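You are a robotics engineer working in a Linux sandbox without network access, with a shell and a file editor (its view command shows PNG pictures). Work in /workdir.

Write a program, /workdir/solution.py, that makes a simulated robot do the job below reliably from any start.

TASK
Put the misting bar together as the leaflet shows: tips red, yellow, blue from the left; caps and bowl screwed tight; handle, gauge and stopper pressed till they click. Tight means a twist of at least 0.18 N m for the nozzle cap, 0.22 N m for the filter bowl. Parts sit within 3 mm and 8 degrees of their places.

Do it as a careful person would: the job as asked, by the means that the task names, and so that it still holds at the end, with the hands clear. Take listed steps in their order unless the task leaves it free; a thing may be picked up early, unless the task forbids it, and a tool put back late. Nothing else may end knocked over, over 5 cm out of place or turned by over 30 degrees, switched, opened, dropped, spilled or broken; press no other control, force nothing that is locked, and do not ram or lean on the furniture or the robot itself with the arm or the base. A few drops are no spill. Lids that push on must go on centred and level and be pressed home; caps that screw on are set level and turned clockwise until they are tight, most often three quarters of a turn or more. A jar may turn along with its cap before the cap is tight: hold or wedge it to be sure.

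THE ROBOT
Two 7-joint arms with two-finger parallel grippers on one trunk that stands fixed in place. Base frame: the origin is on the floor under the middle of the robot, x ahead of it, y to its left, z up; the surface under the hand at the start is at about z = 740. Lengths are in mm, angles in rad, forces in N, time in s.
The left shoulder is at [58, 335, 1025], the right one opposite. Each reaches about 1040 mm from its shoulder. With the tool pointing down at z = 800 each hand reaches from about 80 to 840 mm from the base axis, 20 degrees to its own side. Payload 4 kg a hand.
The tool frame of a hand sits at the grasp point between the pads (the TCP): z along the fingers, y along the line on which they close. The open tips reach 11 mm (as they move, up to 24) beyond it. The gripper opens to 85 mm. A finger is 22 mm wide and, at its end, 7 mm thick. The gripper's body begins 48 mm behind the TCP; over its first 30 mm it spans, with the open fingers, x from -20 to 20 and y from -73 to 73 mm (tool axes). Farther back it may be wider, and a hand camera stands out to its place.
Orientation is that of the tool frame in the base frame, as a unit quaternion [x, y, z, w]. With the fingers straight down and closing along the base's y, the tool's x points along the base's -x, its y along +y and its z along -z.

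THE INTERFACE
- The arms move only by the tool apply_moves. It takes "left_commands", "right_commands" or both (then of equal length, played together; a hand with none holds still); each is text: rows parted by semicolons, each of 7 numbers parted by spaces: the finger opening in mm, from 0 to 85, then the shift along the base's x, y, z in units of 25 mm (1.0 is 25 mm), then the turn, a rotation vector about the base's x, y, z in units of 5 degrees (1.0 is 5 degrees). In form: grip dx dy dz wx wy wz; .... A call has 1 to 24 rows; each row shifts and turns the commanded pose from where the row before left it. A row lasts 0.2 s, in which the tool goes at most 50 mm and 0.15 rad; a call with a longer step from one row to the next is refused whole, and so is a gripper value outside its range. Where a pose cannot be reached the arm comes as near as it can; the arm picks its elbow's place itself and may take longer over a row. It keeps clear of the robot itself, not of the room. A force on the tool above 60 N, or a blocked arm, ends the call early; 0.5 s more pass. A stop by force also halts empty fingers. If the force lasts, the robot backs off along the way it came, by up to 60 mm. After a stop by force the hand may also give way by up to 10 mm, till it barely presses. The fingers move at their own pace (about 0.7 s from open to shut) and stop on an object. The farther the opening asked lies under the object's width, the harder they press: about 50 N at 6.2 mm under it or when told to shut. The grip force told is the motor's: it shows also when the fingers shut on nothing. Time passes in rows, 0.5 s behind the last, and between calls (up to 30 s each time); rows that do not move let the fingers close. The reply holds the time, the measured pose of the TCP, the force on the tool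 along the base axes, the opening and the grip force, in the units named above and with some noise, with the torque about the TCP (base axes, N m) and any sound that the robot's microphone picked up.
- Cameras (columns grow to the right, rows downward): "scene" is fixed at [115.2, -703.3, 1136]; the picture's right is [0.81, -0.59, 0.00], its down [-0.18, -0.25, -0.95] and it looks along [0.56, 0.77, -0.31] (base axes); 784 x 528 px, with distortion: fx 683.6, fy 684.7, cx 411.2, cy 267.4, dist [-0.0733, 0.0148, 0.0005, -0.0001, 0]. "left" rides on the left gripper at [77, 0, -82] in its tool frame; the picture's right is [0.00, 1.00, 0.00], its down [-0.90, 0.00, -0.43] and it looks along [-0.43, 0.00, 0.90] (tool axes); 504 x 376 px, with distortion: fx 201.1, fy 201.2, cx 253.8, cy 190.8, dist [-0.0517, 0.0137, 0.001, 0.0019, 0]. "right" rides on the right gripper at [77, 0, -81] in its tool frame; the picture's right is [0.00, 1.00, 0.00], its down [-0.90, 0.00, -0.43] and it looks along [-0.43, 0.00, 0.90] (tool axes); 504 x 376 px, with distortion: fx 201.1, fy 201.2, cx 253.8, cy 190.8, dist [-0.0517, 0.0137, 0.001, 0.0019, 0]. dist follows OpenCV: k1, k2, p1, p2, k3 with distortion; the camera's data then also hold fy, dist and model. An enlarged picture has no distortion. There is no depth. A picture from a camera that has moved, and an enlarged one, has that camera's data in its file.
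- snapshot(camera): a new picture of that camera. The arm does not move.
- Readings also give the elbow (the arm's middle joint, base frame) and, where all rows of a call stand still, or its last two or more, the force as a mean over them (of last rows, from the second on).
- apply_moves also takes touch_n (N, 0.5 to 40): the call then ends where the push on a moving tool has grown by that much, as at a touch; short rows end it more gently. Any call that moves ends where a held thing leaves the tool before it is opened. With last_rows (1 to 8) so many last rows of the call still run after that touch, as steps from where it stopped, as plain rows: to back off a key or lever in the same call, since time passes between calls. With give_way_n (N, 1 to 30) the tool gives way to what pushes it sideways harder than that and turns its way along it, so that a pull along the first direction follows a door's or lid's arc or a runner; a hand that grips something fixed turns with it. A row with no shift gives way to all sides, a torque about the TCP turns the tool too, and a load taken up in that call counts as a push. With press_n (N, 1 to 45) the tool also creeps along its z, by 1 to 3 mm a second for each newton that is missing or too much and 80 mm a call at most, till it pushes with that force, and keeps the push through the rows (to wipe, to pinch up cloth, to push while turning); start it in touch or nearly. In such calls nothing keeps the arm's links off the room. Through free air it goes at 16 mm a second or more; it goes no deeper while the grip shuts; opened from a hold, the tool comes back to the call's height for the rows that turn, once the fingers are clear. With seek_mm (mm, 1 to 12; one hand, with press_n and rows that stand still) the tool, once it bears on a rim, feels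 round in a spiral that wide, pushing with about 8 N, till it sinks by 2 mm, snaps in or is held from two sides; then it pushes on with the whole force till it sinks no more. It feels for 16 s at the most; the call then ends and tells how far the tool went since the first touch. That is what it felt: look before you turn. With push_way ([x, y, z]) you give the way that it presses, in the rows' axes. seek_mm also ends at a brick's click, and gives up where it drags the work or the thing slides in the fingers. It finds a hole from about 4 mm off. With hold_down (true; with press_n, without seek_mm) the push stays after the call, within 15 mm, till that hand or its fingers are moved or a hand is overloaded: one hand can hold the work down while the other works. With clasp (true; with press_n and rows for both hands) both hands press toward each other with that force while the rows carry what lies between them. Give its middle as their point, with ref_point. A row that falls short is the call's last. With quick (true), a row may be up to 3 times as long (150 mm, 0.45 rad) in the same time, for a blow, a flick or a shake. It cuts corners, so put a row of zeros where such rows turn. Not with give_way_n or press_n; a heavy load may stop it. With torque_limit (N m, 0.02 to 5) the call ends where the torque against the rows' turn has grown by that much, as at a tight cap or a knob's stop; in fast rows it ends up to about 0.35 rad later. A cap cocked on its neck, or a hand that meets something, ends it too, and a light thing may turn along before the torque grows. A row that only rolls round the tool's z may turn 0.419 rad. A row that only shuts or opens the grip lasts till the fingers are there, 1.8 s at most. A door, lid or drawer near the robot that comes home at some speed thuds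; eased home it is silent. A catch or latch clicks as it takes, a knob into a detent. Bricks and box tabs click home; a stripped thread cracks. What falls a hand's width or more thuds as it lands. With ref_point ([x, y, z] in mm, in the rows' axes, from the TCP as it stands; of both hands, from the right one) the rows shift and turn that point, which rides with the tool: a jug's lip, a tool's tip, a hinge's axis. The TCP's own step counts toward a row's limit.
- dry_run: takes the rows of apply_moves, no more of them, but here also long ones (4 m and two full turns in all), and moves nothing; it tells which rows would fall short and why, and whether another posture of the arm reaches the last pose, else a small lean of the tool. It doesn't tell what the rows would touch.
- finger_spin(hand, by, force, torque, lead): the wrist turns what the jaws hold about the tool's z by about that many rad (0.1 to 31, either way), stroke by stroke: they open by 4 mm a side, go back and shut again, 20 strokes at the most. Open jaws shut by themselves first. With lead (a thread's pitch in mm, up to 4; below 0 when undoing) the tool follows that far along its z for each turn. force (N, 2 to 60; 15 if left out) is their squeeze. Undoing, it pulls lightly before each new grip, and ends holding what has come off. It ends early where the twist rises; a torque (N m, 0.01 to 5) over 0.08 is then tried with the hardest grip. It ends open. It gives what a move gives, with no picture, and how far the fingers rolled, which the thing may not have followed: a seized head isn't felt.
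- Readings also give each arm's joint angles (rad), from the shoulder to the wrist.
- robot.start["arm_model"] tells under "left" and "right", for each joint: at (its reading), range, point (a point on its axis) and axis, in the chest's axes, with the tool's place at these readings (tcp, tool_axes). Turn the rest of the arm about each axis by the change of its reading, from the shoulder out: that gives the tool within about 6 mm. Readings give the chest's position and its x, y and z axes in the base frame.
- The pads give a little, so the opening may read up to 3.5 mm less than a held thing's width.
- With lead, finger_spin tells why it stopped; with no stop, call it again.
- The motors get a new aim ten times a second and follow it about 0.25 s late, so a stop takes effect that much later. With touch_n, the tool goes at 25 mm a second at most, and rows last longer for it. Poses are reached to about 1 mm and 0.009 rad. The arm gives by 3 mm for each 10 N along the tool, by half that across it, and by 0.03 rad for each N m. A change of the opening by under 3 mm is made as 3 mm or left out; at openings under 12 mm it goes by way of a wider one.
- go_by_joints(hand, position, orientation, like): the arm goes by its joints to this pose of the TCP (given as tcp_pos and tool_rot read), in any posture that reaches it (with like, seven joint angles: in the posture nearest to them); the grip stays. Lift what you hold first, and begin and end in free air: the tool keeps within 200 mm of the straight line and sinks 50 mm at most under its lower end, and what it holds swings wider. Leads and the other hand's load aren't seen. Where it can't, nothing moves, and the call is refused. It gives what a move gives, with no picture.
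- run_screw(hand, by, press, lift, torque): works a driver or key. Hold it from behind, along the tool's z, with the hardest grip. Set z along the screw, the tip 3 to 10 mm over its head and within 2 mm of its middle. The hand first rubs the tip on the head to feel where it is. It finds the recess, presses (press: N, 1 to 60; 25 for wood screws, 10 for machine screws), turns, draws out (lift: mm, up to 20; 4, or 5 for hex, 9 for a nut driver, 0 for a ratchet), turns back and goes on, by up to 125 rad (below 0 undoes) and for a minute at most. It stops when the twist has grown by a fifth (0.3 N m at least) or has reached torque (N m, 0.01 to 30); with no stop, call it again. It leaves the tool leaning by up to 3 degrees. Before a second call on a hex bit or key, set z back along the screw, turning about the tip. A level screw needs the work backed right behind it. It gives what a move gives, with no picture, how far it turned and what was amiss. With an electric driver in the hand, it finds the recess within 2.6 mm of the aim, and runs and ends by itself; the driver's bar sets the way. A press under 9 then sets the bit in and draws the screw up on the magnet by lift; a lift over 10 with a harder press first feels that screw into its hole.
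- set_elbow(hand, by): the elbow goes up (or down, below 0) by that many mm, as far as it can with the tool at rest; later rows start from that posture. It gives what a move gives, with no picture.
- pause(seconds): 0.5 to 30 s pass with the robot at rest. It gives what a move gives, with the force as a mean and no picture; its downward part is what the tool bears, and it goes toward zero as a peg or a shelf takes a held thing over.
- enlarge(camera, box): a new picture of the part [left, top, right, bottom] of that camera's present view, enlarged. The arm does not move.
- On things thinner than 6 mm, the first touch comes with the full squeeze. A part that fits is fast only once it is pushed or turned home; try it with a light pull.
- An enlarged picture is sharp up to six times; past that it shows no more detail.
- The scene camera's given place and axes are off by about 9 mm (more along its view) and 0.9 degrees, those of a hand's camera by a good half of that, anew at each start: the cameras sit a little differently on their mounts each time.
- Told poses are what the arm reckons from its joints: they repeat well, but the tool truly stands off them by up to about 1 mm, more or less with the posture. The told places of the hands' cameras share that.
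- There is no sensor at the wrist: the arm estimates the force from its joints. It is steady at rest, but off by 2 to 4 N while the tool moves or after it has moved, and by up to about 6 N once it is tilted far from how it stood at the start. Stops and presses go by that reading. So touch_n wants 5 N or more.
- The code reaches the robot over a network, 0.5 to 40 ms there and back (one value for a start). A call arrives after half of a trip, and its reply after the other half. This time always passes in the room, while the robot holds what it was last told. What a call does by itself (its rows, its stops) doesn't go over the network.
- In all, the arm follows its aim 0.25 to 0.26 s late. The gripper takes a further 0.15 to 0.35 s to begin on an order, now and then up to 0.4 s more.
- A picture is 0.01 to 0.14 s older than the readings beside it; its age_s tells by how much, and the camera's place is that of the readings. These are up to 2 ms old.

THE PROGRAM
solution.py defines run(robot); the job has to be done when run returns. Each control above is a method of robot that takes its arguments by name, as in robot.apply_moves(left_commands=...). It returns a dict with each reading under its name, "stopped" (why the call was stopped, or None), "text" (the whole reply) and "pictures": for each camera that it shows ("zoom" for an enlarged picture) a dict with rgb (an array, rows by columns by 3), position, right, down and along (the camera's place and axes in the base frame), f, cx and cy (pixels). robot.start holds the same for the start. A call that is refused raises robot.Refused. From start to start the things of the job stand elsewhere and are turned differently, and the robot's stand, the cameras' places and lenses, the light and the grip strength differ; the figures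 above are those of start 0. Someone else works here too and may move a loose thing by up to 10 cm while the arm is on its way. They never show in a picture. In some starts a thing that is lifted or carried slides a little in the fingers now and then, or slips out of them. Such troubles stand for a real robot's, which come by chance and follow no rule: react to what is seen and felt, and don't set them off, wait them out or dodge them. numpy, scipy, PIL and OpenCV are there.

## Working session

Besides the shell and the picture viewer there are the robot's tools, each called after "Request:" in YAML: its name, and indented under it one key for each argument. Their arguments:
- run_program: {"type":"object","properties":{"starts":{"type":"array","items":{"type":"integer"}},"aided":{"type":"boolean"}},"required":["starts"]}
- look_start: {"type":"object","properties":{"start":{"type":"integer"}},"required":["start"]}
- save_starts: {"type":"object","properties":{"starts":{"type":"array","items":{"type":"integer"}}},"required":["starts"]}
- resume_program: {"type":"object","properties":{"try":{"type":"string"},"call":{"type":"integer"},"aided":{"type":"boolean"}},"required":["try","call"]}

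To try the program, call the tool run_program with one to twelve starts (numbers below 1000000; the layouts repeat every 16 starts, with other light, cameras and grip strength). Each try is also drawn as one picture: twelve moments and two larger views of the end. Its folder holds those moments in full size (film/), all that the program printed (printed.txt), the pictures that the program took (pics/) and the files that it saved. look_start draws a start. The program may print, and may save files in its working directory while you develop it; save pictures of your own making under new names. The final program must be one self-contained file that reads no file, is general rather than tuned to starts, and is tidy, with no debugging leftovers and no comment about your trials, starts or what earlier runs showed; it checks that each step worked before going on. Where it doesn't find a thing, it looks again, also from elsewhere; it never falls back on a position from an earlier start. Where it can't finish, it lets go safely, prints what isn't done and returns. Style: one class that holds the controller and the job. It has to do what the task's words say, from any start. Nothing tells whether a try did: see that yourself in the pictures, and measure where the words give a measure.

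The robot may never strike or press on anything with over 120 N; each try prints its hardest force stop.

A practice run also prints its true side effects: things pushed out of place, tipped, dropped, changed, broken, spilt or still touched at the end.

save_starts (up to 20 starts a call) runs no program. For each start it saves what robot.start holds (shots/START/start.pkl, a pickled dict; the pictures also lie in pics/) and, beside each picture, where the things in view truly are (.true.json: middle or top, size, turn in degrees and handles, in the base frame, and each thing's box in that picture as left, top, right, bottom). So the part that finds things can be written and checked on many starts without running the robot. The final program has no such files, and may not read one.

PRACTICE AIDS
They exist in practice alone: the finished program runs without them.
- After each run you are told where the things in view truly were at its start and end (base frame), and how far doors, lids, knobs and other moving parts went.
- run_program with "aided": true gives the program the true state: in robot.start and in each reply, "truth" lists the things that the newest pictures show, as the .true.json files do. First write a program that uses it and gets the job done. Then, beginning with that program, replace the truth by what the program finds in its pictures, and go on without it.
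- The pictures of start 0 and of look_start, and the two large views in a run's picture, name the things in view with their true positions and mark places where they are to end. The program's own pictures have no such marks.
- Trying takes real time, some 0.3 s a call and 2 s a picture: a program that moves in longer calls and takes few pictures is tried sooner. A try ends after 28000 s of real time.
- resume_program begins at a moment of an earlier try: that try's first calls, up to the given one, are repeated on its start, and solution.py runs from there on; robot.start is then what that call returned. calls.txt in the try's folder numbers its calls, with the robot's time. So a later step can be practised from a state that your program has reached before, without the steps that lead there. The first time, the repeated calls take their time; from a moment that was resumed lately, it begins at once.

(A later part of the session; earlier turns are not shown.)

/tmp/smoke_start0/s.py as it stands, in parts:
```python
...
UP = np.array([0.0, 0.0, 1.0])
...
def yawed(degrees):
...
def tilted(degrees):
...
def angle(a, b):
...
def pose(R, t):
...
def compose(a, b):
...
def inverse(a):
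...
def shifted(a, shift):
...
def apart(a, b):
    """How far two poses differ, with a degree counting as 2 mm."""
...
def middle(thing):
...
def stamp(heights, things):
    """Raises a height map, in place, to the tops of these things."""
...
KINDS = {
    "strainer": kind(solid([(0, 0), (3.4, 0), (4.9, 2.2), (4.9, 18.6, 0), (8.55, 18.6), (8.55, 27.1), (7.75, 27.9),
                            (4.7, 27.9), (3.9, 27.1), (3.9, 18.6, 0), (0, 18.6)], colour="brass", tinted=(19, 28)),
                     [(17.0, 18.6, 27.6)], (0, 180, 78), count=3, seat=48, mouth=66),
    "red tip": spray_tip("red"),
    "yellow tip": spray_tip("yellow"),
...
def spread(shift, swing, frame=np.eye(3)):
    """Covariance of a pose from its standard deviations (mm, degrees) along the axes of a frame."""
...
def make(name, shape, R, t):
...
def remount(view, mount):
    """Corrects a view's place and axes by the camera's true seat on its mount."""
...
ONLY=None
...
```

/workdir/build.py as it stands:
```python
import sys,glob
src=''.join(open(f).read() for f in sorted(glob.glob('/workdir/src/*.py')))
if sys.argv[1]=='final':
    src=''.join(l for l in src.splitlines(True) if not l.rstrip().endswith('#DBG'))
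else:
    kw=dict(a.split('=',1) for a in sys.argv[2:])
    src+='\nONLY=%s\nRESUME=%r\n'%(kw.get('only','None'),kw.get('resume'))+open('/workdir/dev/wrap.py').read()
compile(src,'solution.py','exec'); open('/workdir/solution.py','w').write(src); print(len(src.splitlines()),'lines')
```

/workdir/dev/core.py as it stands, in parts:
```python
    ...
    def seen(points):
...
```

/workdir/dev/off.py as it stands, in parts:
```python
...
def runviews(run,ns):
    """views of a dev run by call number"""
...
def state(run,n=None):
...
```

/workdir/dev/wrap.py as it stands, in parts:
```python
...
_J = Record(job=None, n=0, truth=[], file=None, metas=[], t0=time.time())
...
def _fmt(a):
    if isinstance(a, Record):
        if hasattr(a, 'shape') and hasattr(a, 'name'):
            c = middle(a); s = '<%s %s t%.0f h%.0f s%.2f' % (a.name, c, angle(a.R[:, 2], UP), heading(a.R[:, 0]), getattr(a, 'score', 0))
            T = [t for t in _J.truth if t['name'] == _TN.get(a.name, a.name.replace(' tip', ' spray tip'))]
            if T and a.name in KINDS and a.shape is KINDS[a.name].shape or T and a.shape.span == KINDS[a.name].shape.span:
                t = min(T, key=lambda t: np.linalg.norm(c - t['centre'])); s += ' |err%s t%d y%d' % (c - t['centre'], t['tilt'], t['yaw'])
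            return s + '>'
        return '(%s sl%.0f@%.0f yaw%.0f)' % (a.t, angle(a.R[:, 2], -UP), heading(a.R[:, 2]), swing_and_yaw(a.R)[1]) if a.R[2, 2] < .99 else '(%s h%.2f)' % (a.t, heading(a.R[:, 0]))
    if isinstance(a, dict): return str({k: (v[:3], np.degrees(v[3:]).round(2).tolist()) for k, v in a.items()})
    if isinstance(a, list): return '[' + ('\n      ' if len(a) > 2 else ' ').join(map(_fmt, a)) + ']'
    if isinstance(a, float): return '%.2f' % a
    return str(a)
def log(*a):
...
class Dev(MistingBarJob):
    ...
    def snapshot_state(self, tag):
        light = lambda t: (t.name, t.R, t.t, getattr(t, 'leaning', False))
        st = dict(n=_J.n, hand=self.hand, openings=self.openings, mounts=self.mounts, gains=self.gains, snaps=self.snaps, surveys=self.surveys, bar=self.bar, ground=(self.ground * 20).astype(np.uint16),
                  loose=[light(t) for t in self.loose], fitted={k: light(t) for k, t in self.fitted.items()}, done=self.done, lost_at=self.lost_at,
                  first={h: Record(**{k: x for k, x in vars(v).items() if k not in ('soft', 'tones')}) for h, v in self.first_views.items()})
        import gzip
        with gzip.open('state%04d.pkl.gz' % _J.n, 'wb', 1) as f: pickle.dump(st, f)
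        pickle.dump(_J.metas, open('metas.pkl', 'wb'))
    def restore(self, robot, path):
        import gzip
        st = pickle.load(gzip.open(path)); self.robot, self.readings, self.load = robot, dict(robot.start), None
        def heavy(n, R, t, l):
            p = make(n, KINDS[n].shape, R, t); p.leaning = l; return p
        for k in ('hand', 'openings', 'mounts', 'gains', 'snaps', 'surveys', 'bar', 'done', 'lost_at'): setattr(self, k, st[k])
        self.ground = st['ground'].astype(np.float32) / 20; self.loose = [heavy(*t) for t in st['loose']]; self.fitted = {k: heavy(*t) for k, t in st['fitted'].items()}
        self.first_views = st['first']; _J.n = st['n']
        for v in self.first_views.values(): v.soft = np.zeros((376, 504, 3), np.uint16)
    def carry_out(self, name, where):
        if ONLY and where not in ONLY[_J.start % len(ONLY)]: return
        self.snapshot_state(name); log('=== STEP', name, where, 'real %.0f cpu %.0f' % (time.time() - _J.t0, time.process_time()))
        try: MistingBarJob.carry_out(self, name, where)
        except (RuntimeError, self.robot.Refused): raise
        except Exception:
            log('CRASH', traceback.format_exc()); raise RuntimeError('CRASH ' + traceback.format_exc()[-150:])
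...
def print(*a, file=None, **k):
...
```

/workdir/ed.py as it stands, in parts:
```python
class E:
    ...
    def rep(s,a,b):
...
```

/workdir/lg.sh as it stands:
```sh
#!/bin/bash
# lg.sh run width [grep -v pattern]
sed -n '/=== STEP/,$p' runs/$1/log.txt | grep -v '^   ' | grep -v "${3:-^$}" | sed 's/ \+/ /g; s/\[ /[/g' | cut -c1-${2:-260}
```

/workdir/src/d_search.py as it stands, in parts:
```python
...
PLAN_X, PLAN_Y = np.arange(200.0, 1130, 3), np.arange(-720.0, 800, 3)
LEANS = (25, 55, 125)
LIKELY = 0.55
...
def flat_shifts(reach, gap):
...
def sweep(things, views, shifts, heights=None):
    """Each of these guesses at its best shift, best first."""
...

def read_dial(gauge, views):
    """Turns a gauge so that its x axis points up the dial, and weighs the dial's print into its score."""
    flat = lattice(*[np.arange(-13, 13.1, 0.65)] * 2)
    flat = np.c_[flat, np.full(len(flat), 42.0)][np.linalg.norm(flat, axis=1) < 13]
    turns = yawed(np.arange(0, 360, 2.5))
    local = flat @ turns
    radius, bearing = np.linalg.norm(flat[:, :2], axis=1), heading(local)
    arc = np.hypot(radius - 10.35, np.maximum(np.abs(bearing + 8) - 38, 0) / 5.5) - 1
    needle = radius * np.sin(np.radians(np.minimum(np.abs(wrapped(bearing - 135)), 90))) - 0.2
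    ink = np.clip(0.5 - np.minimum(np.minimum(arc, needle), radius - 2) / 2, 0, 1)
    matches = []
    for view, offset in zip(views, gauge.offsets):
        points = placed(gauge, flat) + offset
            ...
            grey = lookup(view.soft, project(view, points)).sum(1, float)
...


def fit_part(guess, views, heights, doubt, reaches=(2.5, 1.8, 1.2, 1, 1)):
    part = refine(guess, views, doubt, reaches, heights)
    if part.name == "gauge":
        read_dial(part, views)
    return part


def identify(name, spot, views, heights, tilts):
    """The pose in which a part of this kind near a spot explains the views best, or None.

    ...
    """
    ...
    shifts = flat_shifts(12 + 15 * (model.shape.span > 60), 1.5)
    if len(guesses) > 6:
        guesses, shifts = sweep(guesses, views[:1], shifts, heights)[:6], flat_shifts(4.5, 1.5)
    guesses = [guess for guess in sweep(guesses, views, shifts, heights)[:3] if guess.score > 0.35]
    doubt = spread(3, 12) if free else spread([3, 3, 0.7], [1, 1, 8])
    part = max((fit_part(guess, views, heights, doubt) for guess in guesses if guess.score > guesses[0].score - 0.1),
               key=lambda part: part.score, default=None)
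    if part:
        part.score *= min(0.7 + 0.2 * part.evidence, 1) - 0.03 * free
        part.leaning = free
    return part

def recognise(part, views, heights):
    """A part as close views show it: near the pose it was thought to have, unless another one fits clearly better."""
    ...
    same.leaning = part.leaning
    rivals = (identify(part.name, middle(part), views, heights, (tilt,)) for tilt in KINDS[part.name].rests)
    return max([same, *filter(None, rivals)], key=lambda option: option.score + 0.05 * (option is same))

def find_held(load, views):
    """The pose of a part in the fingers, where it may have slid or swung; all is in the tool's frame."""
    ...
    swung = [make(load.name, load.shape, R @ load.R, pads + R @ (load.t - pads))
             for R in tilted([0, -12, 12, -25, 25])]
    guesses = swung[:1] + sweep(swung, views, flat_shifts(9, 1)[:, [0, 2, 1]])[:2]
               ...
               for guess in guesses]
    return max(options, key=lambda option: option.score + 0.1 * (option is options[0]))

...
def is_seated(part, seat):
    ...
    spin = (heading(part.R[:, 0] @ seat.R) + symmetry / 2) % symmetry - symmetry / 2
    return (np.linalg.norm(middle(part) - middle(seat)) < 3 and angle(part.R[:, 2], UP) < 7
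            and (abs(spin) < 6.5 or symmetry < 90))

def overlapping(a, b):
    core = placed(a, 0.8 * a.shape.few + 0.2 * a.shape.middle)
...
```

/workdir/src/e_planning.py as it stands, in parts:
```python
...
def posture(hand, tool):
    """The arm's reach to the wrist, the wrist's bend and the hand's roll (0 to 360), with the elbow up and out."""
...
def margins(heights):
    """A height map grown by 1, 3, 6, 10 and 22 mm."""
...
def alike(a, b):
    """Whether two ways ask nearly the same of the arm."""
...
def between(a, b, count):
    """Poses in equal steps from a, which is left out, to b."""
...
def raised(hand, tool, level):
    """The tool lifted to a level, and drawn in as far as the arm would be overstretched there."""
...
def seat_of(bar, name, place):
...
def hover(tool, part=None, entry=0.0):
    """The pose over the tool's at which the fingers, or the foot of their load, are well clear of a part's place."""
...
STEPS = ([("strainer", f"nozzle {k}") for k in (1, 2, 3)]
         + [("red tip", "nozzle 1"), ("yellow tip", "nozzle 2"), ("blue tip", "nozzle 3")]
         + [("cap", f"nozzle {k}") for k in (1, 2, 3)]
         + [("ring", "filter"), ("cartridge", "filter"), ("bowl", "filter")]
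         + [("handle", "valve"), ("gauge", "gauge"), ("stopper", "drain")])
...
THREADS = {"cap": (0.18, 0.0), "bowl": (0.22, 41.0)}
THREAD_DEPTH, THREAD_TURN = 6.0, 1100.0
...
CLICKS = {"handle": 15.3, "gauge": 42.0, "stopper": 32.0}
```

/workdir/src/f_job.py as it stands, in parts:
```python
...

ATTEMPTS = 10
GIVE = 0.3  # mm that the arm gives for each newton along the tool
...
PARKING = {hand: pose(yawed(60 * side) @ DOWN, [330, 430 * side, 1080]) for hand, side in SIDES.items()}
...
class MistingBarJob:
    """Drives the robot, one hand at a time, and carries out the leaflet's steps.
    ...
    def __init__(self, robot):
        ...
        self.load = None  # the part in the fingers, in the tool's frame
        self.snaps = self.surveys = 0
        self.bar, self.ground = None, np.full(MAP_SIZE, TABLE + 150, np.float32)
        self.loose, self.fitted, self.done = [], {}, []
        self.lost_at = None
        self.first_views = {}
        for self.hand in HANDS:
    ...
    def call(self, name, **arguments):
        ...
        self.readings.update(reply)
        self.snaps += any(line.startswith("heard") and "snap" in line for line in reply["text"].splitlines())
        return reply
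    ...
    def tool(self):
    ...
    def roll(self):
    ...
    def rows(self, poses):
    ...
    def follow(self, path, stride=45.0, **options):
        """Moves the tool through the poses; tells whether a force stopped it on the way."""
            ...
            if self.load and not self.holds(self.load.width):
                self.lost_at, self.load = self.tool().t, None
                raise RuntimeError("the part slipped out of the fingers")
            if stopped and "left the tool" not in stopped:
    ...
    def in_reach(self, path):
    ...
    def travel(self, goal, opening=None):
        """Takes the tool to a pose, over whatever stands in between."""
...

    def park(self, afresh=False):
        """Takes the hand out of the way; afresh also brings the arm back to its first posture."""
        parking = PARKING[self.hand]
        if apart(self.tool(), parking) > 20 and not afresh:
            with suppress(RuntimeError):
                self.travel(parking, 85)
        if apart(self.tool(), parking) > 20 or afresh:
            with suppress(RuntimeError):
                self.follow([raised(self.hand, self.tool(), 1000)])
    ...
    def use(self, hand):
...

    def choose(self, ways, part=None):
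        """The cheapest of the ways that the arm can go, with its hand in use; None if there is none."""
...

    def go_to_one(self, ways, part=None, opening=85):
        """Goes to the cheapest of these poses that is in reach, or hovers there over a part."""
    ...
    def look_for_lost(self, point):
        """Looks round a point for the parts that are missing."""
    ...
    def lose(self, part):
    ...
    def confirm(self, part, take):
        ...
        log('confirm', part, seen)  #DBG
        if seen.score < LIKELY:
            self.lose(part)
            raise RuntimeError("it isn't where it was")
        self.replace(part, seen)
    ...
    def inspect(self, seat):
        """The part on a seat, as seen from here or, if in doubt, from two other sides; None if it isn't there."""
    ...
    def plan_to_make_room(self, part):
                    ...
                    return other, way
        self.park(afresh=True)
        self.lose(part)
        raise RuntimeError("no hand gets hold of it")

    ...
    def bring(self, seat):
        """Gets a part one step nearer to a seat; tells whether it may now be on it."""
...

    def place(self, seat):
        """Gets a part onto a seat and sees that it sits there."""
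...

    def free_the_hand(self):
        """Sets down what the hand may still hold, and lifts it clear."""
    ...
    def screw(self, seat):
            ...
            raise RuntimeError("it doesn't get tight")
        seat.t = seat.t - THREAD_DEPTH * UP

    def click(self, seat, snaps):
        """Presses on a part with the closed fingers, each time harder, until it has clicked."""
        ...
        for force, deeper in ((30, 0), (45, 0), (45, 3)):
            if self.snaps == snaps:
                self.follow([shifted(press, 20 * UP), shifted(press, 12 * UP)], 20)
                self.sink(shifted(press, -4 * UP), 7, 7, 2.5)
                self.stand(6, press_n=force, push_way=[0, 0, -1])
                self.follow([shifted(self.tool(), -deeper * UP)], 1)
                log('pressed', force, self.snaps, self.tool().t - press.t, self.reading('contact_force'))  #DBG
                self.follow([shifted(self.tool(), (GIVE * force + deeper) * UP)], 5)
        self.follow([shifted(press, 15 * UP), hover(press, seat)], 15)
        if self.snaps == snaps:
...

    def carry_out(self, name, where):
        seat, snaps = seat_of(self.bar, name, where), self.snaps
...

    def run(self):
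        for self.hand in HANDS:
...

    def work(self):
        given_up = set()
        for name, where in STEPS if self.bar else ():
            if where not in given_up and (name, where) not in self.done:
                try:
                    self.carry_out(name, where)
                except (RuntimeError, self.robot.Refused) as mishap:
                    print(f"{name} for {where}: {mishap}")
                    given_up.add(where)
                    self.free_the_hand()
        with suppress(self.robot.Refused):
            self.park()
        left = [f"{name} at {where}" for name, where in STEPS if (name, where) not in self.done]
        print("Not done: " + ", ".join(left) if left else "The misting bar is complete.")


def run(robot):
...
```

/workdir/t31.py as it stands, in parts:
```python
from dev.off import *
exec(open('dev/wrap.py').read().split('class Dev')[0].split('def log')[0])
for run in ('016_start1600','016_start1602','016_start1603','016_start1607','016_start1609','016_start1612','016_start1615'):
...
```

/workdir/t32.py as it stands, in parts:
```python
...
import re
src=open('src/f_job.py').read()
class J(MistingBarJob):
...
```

View /workdir/v/p.png

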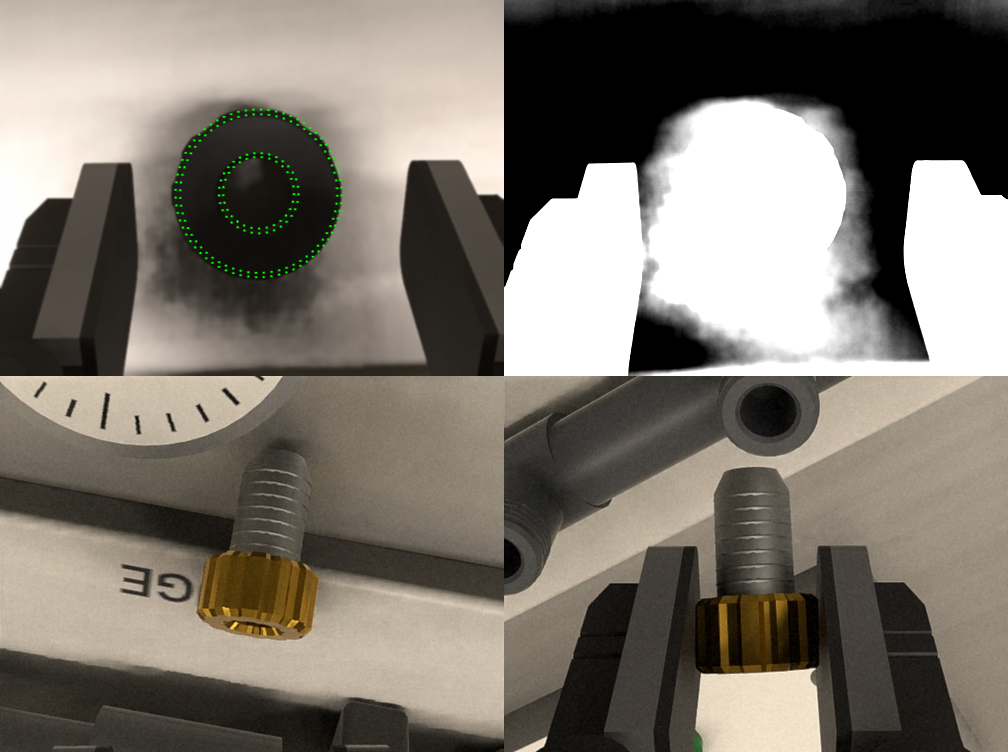

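```bash
cd /workdir && cat runs/019_*/log.txt | grep ' dry ' | sed 's/.*(row [0-9]*: //; s/; short by.*rad//; s/(1 is at the shoulder)//' | cut -c1-100 | sort | uniq -c | sort -rn | head -8; cat runs/019_*/log.txt | grep -o 'failed [0-9]*' | sort | uniq -c | sort -rn | tr '\n' ' '; echo; cat runs/019_*/log.txt | grep ' twist ' | awk '{print $5}' | sort -n | tr '\n' ' '; echo;  cat runs/019_*/log.txt | grep ' pressed ' | awk '{print $5}' | sort -n | uniq -c;  cat runs/019_*/log.txt | grep ' put ' | sed 's/.* put //; s/[a-z]* tip/tip/' | awk '{a[$1]=a[$1]" "sprintf("%.1f",$4)} END{for(k in a) print k,a[k]}'; grep -h ' again \| seek ' runs/019_*/log.txt | sed 's/ \+/ /g' | cut -c1-170
```

```text
     12 joint 1 at its end ; another posture of the arm reaches the last pose)
      8 joint 7 at its end ; another posture of the arm reaches the last pose)
      4 joint 5, 7 at its end ; another posture of the arm reaches the last pose)
      1 joint 6, 7 at its end ; another posture of the arm reaches the last pose)
    268 failed 0       3 failed 4       1 failed 6       1 failed 1 
0.11 0.14 0.16 0.17 0.18 0.19 0.19 0.21 0.24 0.28 0.30 0.32 0.33 0.33 0.35 0.36 0.36 0.39 0.40 0.40 0.40 0.41 0.42 0.42 0.44 0.44 0.44 0.44 0.45 0.45 0.47 0.48 0.48 0.50 0.50 0.51 0.53 0.55 0.56 
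     24 30
      1 45
gauge  0.7 -0.1 1.4 0.7 1.6 0.2 1.7 1.0 0.8
cap  2.2 0.8 0.3 3.8 1.8 0.6 0.3 0.9 1.8 1.0 1.6 3.8 0.6 2.0 0.7 0.3 -0.5 1.2 2.6 0.4 0.4 0.8
strainer  1.0 1.1 2.6 1.8 1.8 0.9 3.9 1.0 1.5 1.3 1.4 -5.8 -5.8 0.6 0.6 1.2 0.8 1.6 1.9 1.2 1.1 1.6 1.5 1.3 0.8 1.1 2.3
cartridge  -1.0 -1.1 0.7 -0.8 0.8 -0.7 0.1 0.7
tip  -1.6 -0.4 0.2 -0.2 0.0 0.3 -0.6 0.3 -0.6 -1.9 -0.5 0.2 1.1 0.3 -0.8 -0.2 0.1 0.2 -2.1 -2.2 0.1 -0.9 -0.4 -1.4 0.3 -1.1
ring  -2.1 -0.8 -0.8 -1.3 -2.5 0.6 -2.3 0.0 -1.1 0.9 -1.3 -0.7 0.1 -3.2 -1.1
in  0.0
stopper  0.2 1.2 2.3 0.0 0.9 0.8 0.9 0.1 1.6 -0.2 1.3 2.1 1.0 0.4
bowl  -0.2 2.2 0.1 1.3 1.2 1.1 0.4 -1.3
handle  -0.6 -2.2 0.3 -0.3 -1.7 -0.6 -2.0 1.2 -2.3
241 257s r again <blue tip [ 702.5 -201.7 951.3] t7 h32 s0.69 |err[-0.5 -0.7 -0.7] t2 y-76> shift [-0.9 -0.1 1. ] turn [-5.2 -1. -5.8]
595 886s r seek [-1.3 -0.7 1.4] ([592.2 -81. 840.3] sl1@27 yaw-85)
114 104s r again <strainer [543.4 -74.7 936.8] t12 h136 s0.71 |err[ 11.4 -5.7 -15.2] t51 y124> shift [-7.7 0.3 8.3] turn [ 0.9 12.1 -0.9]
222 235s r again <yellow tip [536.6 -70.9 954.5] t6 h30 s0.72 |err[-0.4 0.1 0.5] t1 y-141> shift [ 1.2 -0.3 -0.8] turn [-0.7 6.1 -0.1]
802 877s l again <gauge [552.3 203.7 952. ] t2 h-120 s0.62 |err[-0.7 1.7 1. ] t1 y-85> shift [ 0.7 0.5 -0.9] turn [ 0.5 -1.7 125. ]
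163 166s r again <yellow tip [ 611.7 -219.6 953.1] t6 h21 s0.71 |err[ 0.7 -1.6 0.1] t0 y156> shift [0.5 1.1 0.2] turn [-3.4 3.9 -2.9]
```

```bash
cd /workdir && for r in runs/019_*; do echo -n "${r: -4}: "; grep ' twist \| stroke \|STEP cap\|STEP bowl\| twists ' $r/log.txt | awk '/STEP/{printf " |%s",substr($6,1,1)} /stroke/{if($7>970||$6<230)printf " %d",$7} /twists/{if($NF>3)g=$NF} /twist /{printf "(%s g%d)",$5,g}'; echo; done; grep -h -B3 ' twist 0.1[146]' runs/019_*/log.txt | sed 's/ \+/ /g' | cut -c1-130; ./lg.sh 019_start3214 230 ' dry \|sink\|None' | sed -n '/STEP gauge/,/STEP stop/p' | grep -v 'base\|gripped'
```

```text
3200:  |c 1081(0.35 g45) |c 1081(0.53 g44) |c 1081(0.42 g45) |b 1078(0.18 g23) 1108(0.36 g24)
3201:  |c 1084(0.33 g41) |c 1080(0.50 g42) |c 1078(0.19 g42) 1108(0.41 g41) |b 1099(0.40 g18)
3202:  |c 1076(0.44 g40) |c 1078(0.16 g40) 1108(0.21 g41) 1138(0.47 g41) |c 1081(0.48 g40) |b 1092(0.39 g19)
3204:  |c 1078(0.28 g45) |c 1092(0.45 g45) |c 1075(0.48 g46) |b 1085(0.14 g21) 1115(0.24 g21) 1145(0.40 g22)
3208:  |c 1083(0.32 g45) |c 1080(0.19 g45) 1110(0.45 g45) |c |b 1079(0.56 g34)
3213:  |c 1080(0.17 g36) 1110(0.50 g36) |c 1093(0.42 g36) |c 1075(0.36 g36) |b 1084(0.40 g17)
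3214:  |c 1076(0.44 g47) |c 1085(0.33 g48) |c |b 1087(0.11 g25) 1117(0.30 g24)
3215:  |c 1085(0.44 g42) |c 1079(0.51 g42) |c 1084(0.44 g43) |b 1081(0.55 g25)
309 446s r stroke 155.10 118.47 1078.37 [ 567.2 -225.9 828.7] [ 0.1 0.2 -0.3] 175.99
316 455s r twists [0.13, -0.07, -0.08, 0.13, -0.07, 0.21] 40.9
323 462s r twists [-0.15, -0.19, -0.13, -0.12, -0.13, -0.01] 0.0
323 462s r twist 0.16
--
583 820s l stroke 154.12 124.99 1085.87 [534.9 219.5 878.9] [-0.1 0.3 -0.2] 176.50
590 828s l twists [0.0, 0.11, 0.27, 0.21, -0.14, 0.57] 21.8
597 836s l twists [-0.01, -0.02, 0.04, 0.09, -0.03, 0.09] 0.1
597 836s l twist 0.14
--
723 782s l stroke 154.68 127.36 1087.67 [541.2 346.7 879.2] [ 0. -0.3 0.1] 184.98
730 790s l twists [0.41, 0.32, 0.17, -0.11, -0.17, -0.31] 25.3
737 798s l twists [-0.1, -0.06, -0.09, -0.05, 0.0, -0.07] 0.1
737 798s l twist 0.11
790 860s l === STEP gauge gauge real 1733 cpu 77
791 860s l way left 0.16 failed 0 ([667.1 537.5 787.5] sl0@83 yaw90) ([552.7 204.5 836.6] sl0@0 yaw95)
794 866s l confirm <gauge [667.2 537.6 760.9] t0 h0 s0.88 |err[0.2 0.6 -0.1] t0 y-90> <gauge [666. 538.6 761. ] t0 h0 s0.92 |err[-1. 1.6 0. ] t0 y-90>
800 875s l load <gauge [552.3 203.1 871.4] t0 h5 s0.00 |err[0.3 2.1 0.4] t1 y-85> <gauge [551.8 202.7 872.2] t2 h-120 s0.63 |err[-0.2 1.7 1.2] t1 y-85> shift [0.4 0.5 -0.8] turn [0.5 -1.5 125. ]
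802 877s l again <gauge [552.3 203.7 952. ] t2 h-120 s0.62 |err[-0.7 1.7 1. ] t1 y-85> shift [0.7 0.5 -0.9] turn [0.5 -1.7 125. ]
806 886s l put gauge 0 gap 1.71
809 888s l seated <gauge [552.7 204.5 810. ] t0 h5 s0.00 |err[-0.3 0.5 0. ] t0 y40> <gauge [552.9 204.6 810.8] t0 h130 s0.99 |err[-0.1 0.6 0.8] t0 y40> 1.00 False
819 902s l perched <gauge [552.9 205.6 810.9] t0 h130 s0.89 |err[-0.1 1.6 0.9] t0 y40> False
gauge: it sits askew
821 903s l way left 0.42 failed 0 ([552.9 205.6 837.5] sl0@122 yaw145) ([552.7 204.5 836.6] sl0@0 yaw20)
824 908s l confirm <gauge [552.9 205.6 810.9] t0 h130 s0.89 |err[-0.1 1.6 0.9] t0 y40> <gauge [552.6 205. 811.2] t0 h130 s0.97 |err[-0.4 1. 1.2] t0 y40>
830 918s l load <gauge [553.2 203.4 870.4] t0 h5 s0.00 |err[1.2 1.4 0.4] t1 y-85> <gauge [552.9 204.3 870.6] t1 h2 s0.79 |err[0.9 2.3 0.6] t1 y-85> shift [0. 1. -0.2] turn [-0.2 0.6 2.5]
833 923s l put gauge 0 gap 0.99
836 925s l seated <gauge [552.7 204.5 810. ] t0 h5 s0.00 |err[-0.3 0.5 0. ] t0 y-83> <gauge [553. 205.2 810.7] t0 h7 s0.93 |err[0. 1.2 0.7] t0 y-83> 1.00 True
843 932s l ! apply_moves ['heard: snap'] ([553.5 205.5 854. ] sl0@-17 yaw20)
844 932s l pressed 30 2 [-0.2 -0.2 -1.2] [-10.2 3.6 30.6]
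848 937s l seated <gauge [552.7 204.5 810. ] t0 h5 s0.00 |err[-0.3 0.5 1. ] t0 y-83> <gauge [552.8 205. 810. ] t0 h7 s0.95 |err[-0.2 1. 1. ] t0 y-83> 1.00 True
848 937s l === STEP stopper drain real 1885 cpu 82
```

```bash
cd /workdir && python3 - <<'EOF'
from ed import E
with E('src/d_search.py') as e:
    e.rep("LEANS = (25, 55, 125)","LEANS = (20, 40, 60, 120, 145)")
    e.rep('''def read_dial(gauge, views):
    """Turns a gauge so that its x axis points up the dial, and weighs the dial's print into its score."""''','''def read_dial(gauge, views, spin):
    """Turns a gauge by up to spin so that its x axis points up the dial, and weighs the print into its score."""''')
    e.rep("turns = yawed(np.arange(0, 360, 2.5))","turns = yawed(sorted(np.arange(-spin, spin, 2.5), key=abs))")
    e.rep("reaches=(2.5, 1.8, 1.2, 1, 1)):\n    part = refine","reaches=(2.5, 1.8, 1.2, 1, 1), spin=180):\n    part = refine")
    e.rep("read_dial(part, views)","read_dial(part, views, spin)")
    e.between('''    if len(guesses) > 6:
''','''    if part:
        part.score *=''','''    if len(guesses) > 6:
        guesses, shifts = sweep(guesses, views[:1], shifts, heights)[:6 + 8 * free], flat_shifts(4.5, 1.5)
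    guesses = [guess for guess in sweep(guesses, views, shifts, heights)[:3 + 3 * free] if guess.score > 0.35]
    doubt = spread([3, 3, 2], 12) if free else spread([3, 3, 0.7], [1, 1, 8])
    part = max((fit_part(guess, views, heights, doubt) for guess in guesses if guess.score > guesses[0].score - 0.1),
               key=lambda part: part.score, default=None)
''')
    e.between('''    rivals = (identify(part.name''','def find_held','''    groups = [(tilt,) for tilt in KINDS[part.name].rests] + [LEANS] * (part.leaning or same.score < 0.68)
    rivals = filter(None, (identify(part.name, middle(part), views, heights, tilts) for tilts in groups))
    return max((rival for rival in rivals if rival.score > max(same.score + 0.04, 0.62)),
               key=lambda rival: rival.score, default=same)


''')
    e.between('''             for R in tilted([0, -12, 12, -25, 25])]''','''    return max(options, key=lambda option: option.score + 0.1''','''             for R in tilted(np.r_[0, np.linspace(-55, 55, 12)])]
    guesses = swung[:1] + sweep(swung, views, flat_shifts(9, 1)[:, [0, 2, 1]])[:5]
    options = [fit_part(guess, views, None, spread([1.5, 1.2, 2], [1.5, 8, 3]), (3, 2.5, 1.8, 1.2, 1, 1), spin=5)
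               for guess in guesses]
''')
    e.between('''    return (np.linalg.norm(middle(part) - middle(seat)) < 3''','def overlapping','''    *aside, above = middle(part) - middle(seat)
    return (np.hypot(*aside) < 3 and -9 < above < 4.3 and angle(part.R[:, 2], UP) < 7
            and (abs(spin) < 6.5 or symmetry < 90))


''')
with E('src/f_job.py') as e:
    e.rep("ATTEMPTS = 10","ATTEMPTS = 14")
    e.rep('''        self.snaps = self.surveys = 0
''','''        self.surveys, self.clicked = 0, False
''')
    e.rep('''        self.lost_at = None
        self.first_views = {}''','''        self.lost_at = self.dropped_at = None
        self.tried = []  # the ways that were taken in the present step
        self.first_views = {}''')
    e.rep("self.snaps += any(","self.clicked |= any(")
    e.between('''    def park(self, afresh=False):''','''            with suppress(RuntimeError):
                self.follow([raised(self.hand, self.tool(), 1000)])''','''    def park(self, afresh=False):
        """Takes the hand out of the way; afresh also brings the arm back to its first posture."""
        parking = PARKING[self.hand]
        if apart(self.tool(), parking) > 20:
            with suppress(RuntimeError):
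                self.travel(parking, 85)
        if apart(self.tool(), parking) > 20 or afresh:
''')
    e.between('''    def choose(self, ways, part=None):''','''    def go_to_one(''','''    def can_go(self, way, part, heights):
        """Whether the arm reaches all along a way."""
        over = hover(way.take, part) if part else way.take
        path = self.path(self.tool(), over, self.roll(), None, heights) + [way.take]
        if way.put:
            load = Record(shape=part.shape, **vars(compose(inverse(way.take), part)))
            path += self.path(way.take, hover(way.put, entry=way.target.entry), posture(self.hand, way.take)[2],
                              load, heights) + [way.put]
        return self.in_reach(path)

    def choose(self, ways, part=None):
        """The cheapest way that the arm can go, if possible an untried one, with its hand in use; or None."""
        def cost(way):
            return way.cost + 1.5 * sum(alike(way, other) for other in self.tried if part)

        heights, ways = margins(self.heights())[-1], sorted(ways, key=cost)
        for hand in dict.fromkeys(way.hand for way in sorted(ways, key=lambda way: cost(way) + 0.6 * (way.hand != self.hand))):
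            self.use(hand)
            for afresh, patience in ((False, 2), (True, 16)):
                if afresh:
                    self.park(afresh)
                left = [way for way in ways if way.hand == hand]
                while left and patience:
                    way = left[0]
                    if self.can_go(way, part, heights):
                        log('way', way.hand, way.cost, 'failed', afresh, patience, way.take, way.put)  #DBG
                        self.tried.append(Record(take=way.take, put=way.put))
                        return way
                    log('dry', way.hand, way.cost, way.take, way.put, self.readings['text'][:300])  #DBG
                    left, patience = [other for other in left if not alike(way, other)], patience - 1
        return None

''')
    e.rep('''                self.lost_at, self.load = self.tool().t, None
''','''                self.lost_at, self.dropped_at, self.load = self.tool().t, self.tool().t, None
''')
    e.rep("        if seen.score < LIKELY:\n            self.lose(part)","        if seen.score < 0.42:\n            self.lose(part)")
    e.rep('''        self.park(afresh=True)
        self.lose(part)
''','''        self.lose(part)
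''')
    e.between('''    def place(self, seat):''','''    def free_the_hand(self):''','''    def check(self, step):
        """Sees that a fitted part sits in its place; if not, it counts as loose again."""
        seat = self.fitted[step]
        part = self.inspect(seat)
        if part and is_seated(part, seat):
            return
        del self.fitted[step]
        self.done.discard(step)
        if part:
            self.loose.append(part)
            raise RuntimeError(f"the {seat.name} sits askew")
        self.look_for_lost(seat.t)
        raise RuntimeError(f"the {seat.name} isn't in its place")

    def check_after_drop(self):
        """Sees that a falling part has knocked off none of those that sit loosely on the bar."""
        uppermost = {where: (name, where) for name, where in STEPS if (name, where) in self.done}
        for step in uppermost.values():
            if step[0] not in FASTENED and np.linalg.norm((self.fitted[step].t - self.dropped_at)[:2]) < 110:
                self.check(step)
        self.dropped_at = None

''')
    e.rep("self.loose, self.fitted, self.done = [], {}, []","self.loose, self.fitted, self.done = [], {}, set()")
    e.rep("    def click(self, seat, snaps):","    def click(self, seat):")
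    e.rep("            if self.snaps == snaps:\n                self.follow","            if not self.clicked:\n                self.follow")
    e.rep("        if self.snaps == snaps:\n            raise","        if not self.clicked:\n            raise")
    e.rep("force, self.snaps, self.tool()","force, self.clicked, self.tool()")
    e.rep("                self.follow([shifted(self.tool(), -deeper * UP)], 1)\n","")
    e.rep("                self.follow([shifted(self.tool(), (GIVE * force + deeper) * UP)], 5)\n","""                levels = np.r_[np.linspace(0, -deeper, 4), np.linspace(-deeper, GIVE * force, 5)]
                self.call("apply_moves", **self.rows([shifted(press, level * UP) for level in levels]))
""")
    e.between('''    def carry_out(self, name, where):''','''    def run(self):''','''    def advance(self, step):
        """Takes a step of the leaflet further, if all goes well to its end."""
        name, where = step
        if self.dropped_at is not None:
            self.check_after_drop()
        if step not in self.fitted:
            seat = seat_of(self.bar, name, where)
            if name.endswith("tip"):
                seat.base = self.fitted["strainer", where]
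            if not self.bring(seat):
                return
            self.fitted[step] = seat
        self.check(step)
        if name in FASTENED:
            (self.screw if name in THREADS else self.click)(self.fitted[step])
            self.check(step)
        self.done.add(step)

''')
    e.between('''    def work(self):''','''        with suppress(self.robot.Refused):
            self.park()''','''    def work(self):
        attempts, last = dict.fromkeys(STEPS, ATTEMPTS * bool(self.bar)), None
        while True:
            firsts = {where: (name, where) for name, where in STEPS[::-1] if (name, where) not in self.done}
            step = next((step for step in STEPS if step in firsts.values() and attempts[step]), None)
            if step is None:
                break
            if step != last:
                last, self.tried, self.clicked = step, [], False
            attempts[step] -= 1
            try:
                self.advance(step)
            except (RuntimeError, self.robot.Refused) as mishap:
                print(f"{step[0]} for {step[1]}: {mishap}")
                self.free_the_hand()
''')
    e.rep('''        seat.t = seat.t - THREAD_DEPTH * UP
''','''        seat.t = seat.base.t + (KINDS[seat.name].seat - THREAD_DEPTH) * UP
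''')
with E('src/e_planning.py') as e:
    e.s=e.s.rstrip()+'\nFASTENED = (*THREADS, *CLICKS)\n\n\n'
with E('dev/wrap.py') as e:
    e.rep("if T and a.name in KINDS and a.shape is KINDS[a.name].shape or T and a.shape.span == KINDS[a.name].shape.span:","if T and a.name in KINDS and a.shape.span == KINDS[a.name].shape.span:")
    e.rep("snaps=self.snaps, ","")
    e.rep("'gains', 'snaps', 'surveys'","'gains', 'surveys'")
    e.rep("        self.first_views = st['first']","        self.done, self.dropped_at, self.tried, self.clicked = set(self.done), None, [], False\n        self.first_views = st['first']")
    e.between("    def carry_out(self, name, where):","        except (RuntimeError, self.robot.Refused): raise",'''    def advance(self, step):
        if ONLY and step[1] not in ONLY[_J.start % len(ONLY)]: return
        if step != getattr(_J, 'step', None):
            _J.step = step; self.snapshot_state(step); log('=== STEP', *step, 'real %.0f cpu %.0f' % (time.time() - _J.t0, time.process_time()))
        try: MistingBarJob.advance(self, step)
''')
EOF
cat > t38.py <<'EOF'
from dev.off import *
exec(open('dev/wrap.py').read().split('class Dev')[0].split('def log')[0])
run='019_start3204'; st=state(run,103); p=[q for q in st.loose if q.name=='strainer' and q.leaning][0]; H=stamp(st.ground.copy(),[q for q in st.loose if q is not p])
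v=runviews(run,[106])[0]; _J.truth=v.truth; t=time.time(); print(_fmt(p),_fmt(recognise(p,[v],H)),time.time()-t)
print(_fmt(identify('strainer',middle(p),[v],H,LEANS)))
ms=[m['n'] for m in pickle.load(open(f'runs/{run}/metas.pkl','rb')) if 3<m['n']<62 and m['pic']['f']>300]; vs=runviews(run,ms)
for x in vs: remount(x,st.mounts[x.hand])
print(_fmt(identify('strainer',middle(p),vs,H,LEANS)))
def held(run,n):
    v=runviews(run,[n])[0]; name,R,t=v.load; tool=v.tool; _J.truth=v.truth; load=make(name,KINDS[name].shape,R,t); load.width=2*(v.blockers[0,1,0]+2)
    v.eye,v.axes=(v.eye-tool.t)@tool.R,tool.R.T@v.axes; v.tool,v.slack=pose(np.eye(3),np.zeros(3)),.1; s=find_held(load,[v])
    return apart(s,load),_fmt(Record(**{**vars(s),**vars(compose(tool,s))}))
print(held(run,112))
for r in sorted(glob.glob('runs/019_*'))[::2]:
    for l in open(r+'/log.txt'):
        if ' load <' in l:
            a,s=held(r[5:],int(l.split()[0]))
            if a>11: print(r[-4:],l.split()[0],'%.0f'%a,s)
EOF
python3 t38.py
```

```text
<strainer [496.9  83.4 751.6] t17 h175 s0.00 |err[ 7.9 -0.6 -1.4] t37 y162> <strainer [488.5  84.6 755.3] t37 h0 s0.77 |err[-0.5  0.6  2.3] t37 y162> 0.4594895839691162
<strainer [488.5  84.6 755.3] t37 h0 s0.77 |err[-0.5  0.6  2.3] t37 y162>
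<strainer [496.5  84.5 752.1] t15 h-154 s0.75 |err[ 7.5  0.5 -0.9] t37 y162>
(np.float64(117.61677603786488), '<strainer [531.6 -69.3 873.8] t48 h130 s0.72 |err[-0.4 -0.3  1.8] t51 y124>')
```

```bash
cd /workdir && python3 build.py dev && time python3 dev/smoke.py 013_start1600 0.1 2>&1 | tail -20; grep -c CRASH /tmp/smoke_start0/log.txt; df -h /workdir | tail -1
```

```text
1947 lines
82 mishaps; Not done: strainer at nozzle 1, strainer at nozzle 2, strainer at nozzle 3, red tip at nozzle 1, yellow tip at nozzle 2, blue tip at nozzle 3, cap at nozzle 1, cap at nozzle 2, cap at nozzle 3, ring at filter, cartridge at filter, bowl at filter, handle at valve, gauge at gauge, stopper at drain
28
/dev/vda        252G  3.2G   78G   4% /
real	3m44.742s
user	3m39.216s
sys	0m6.229s
```

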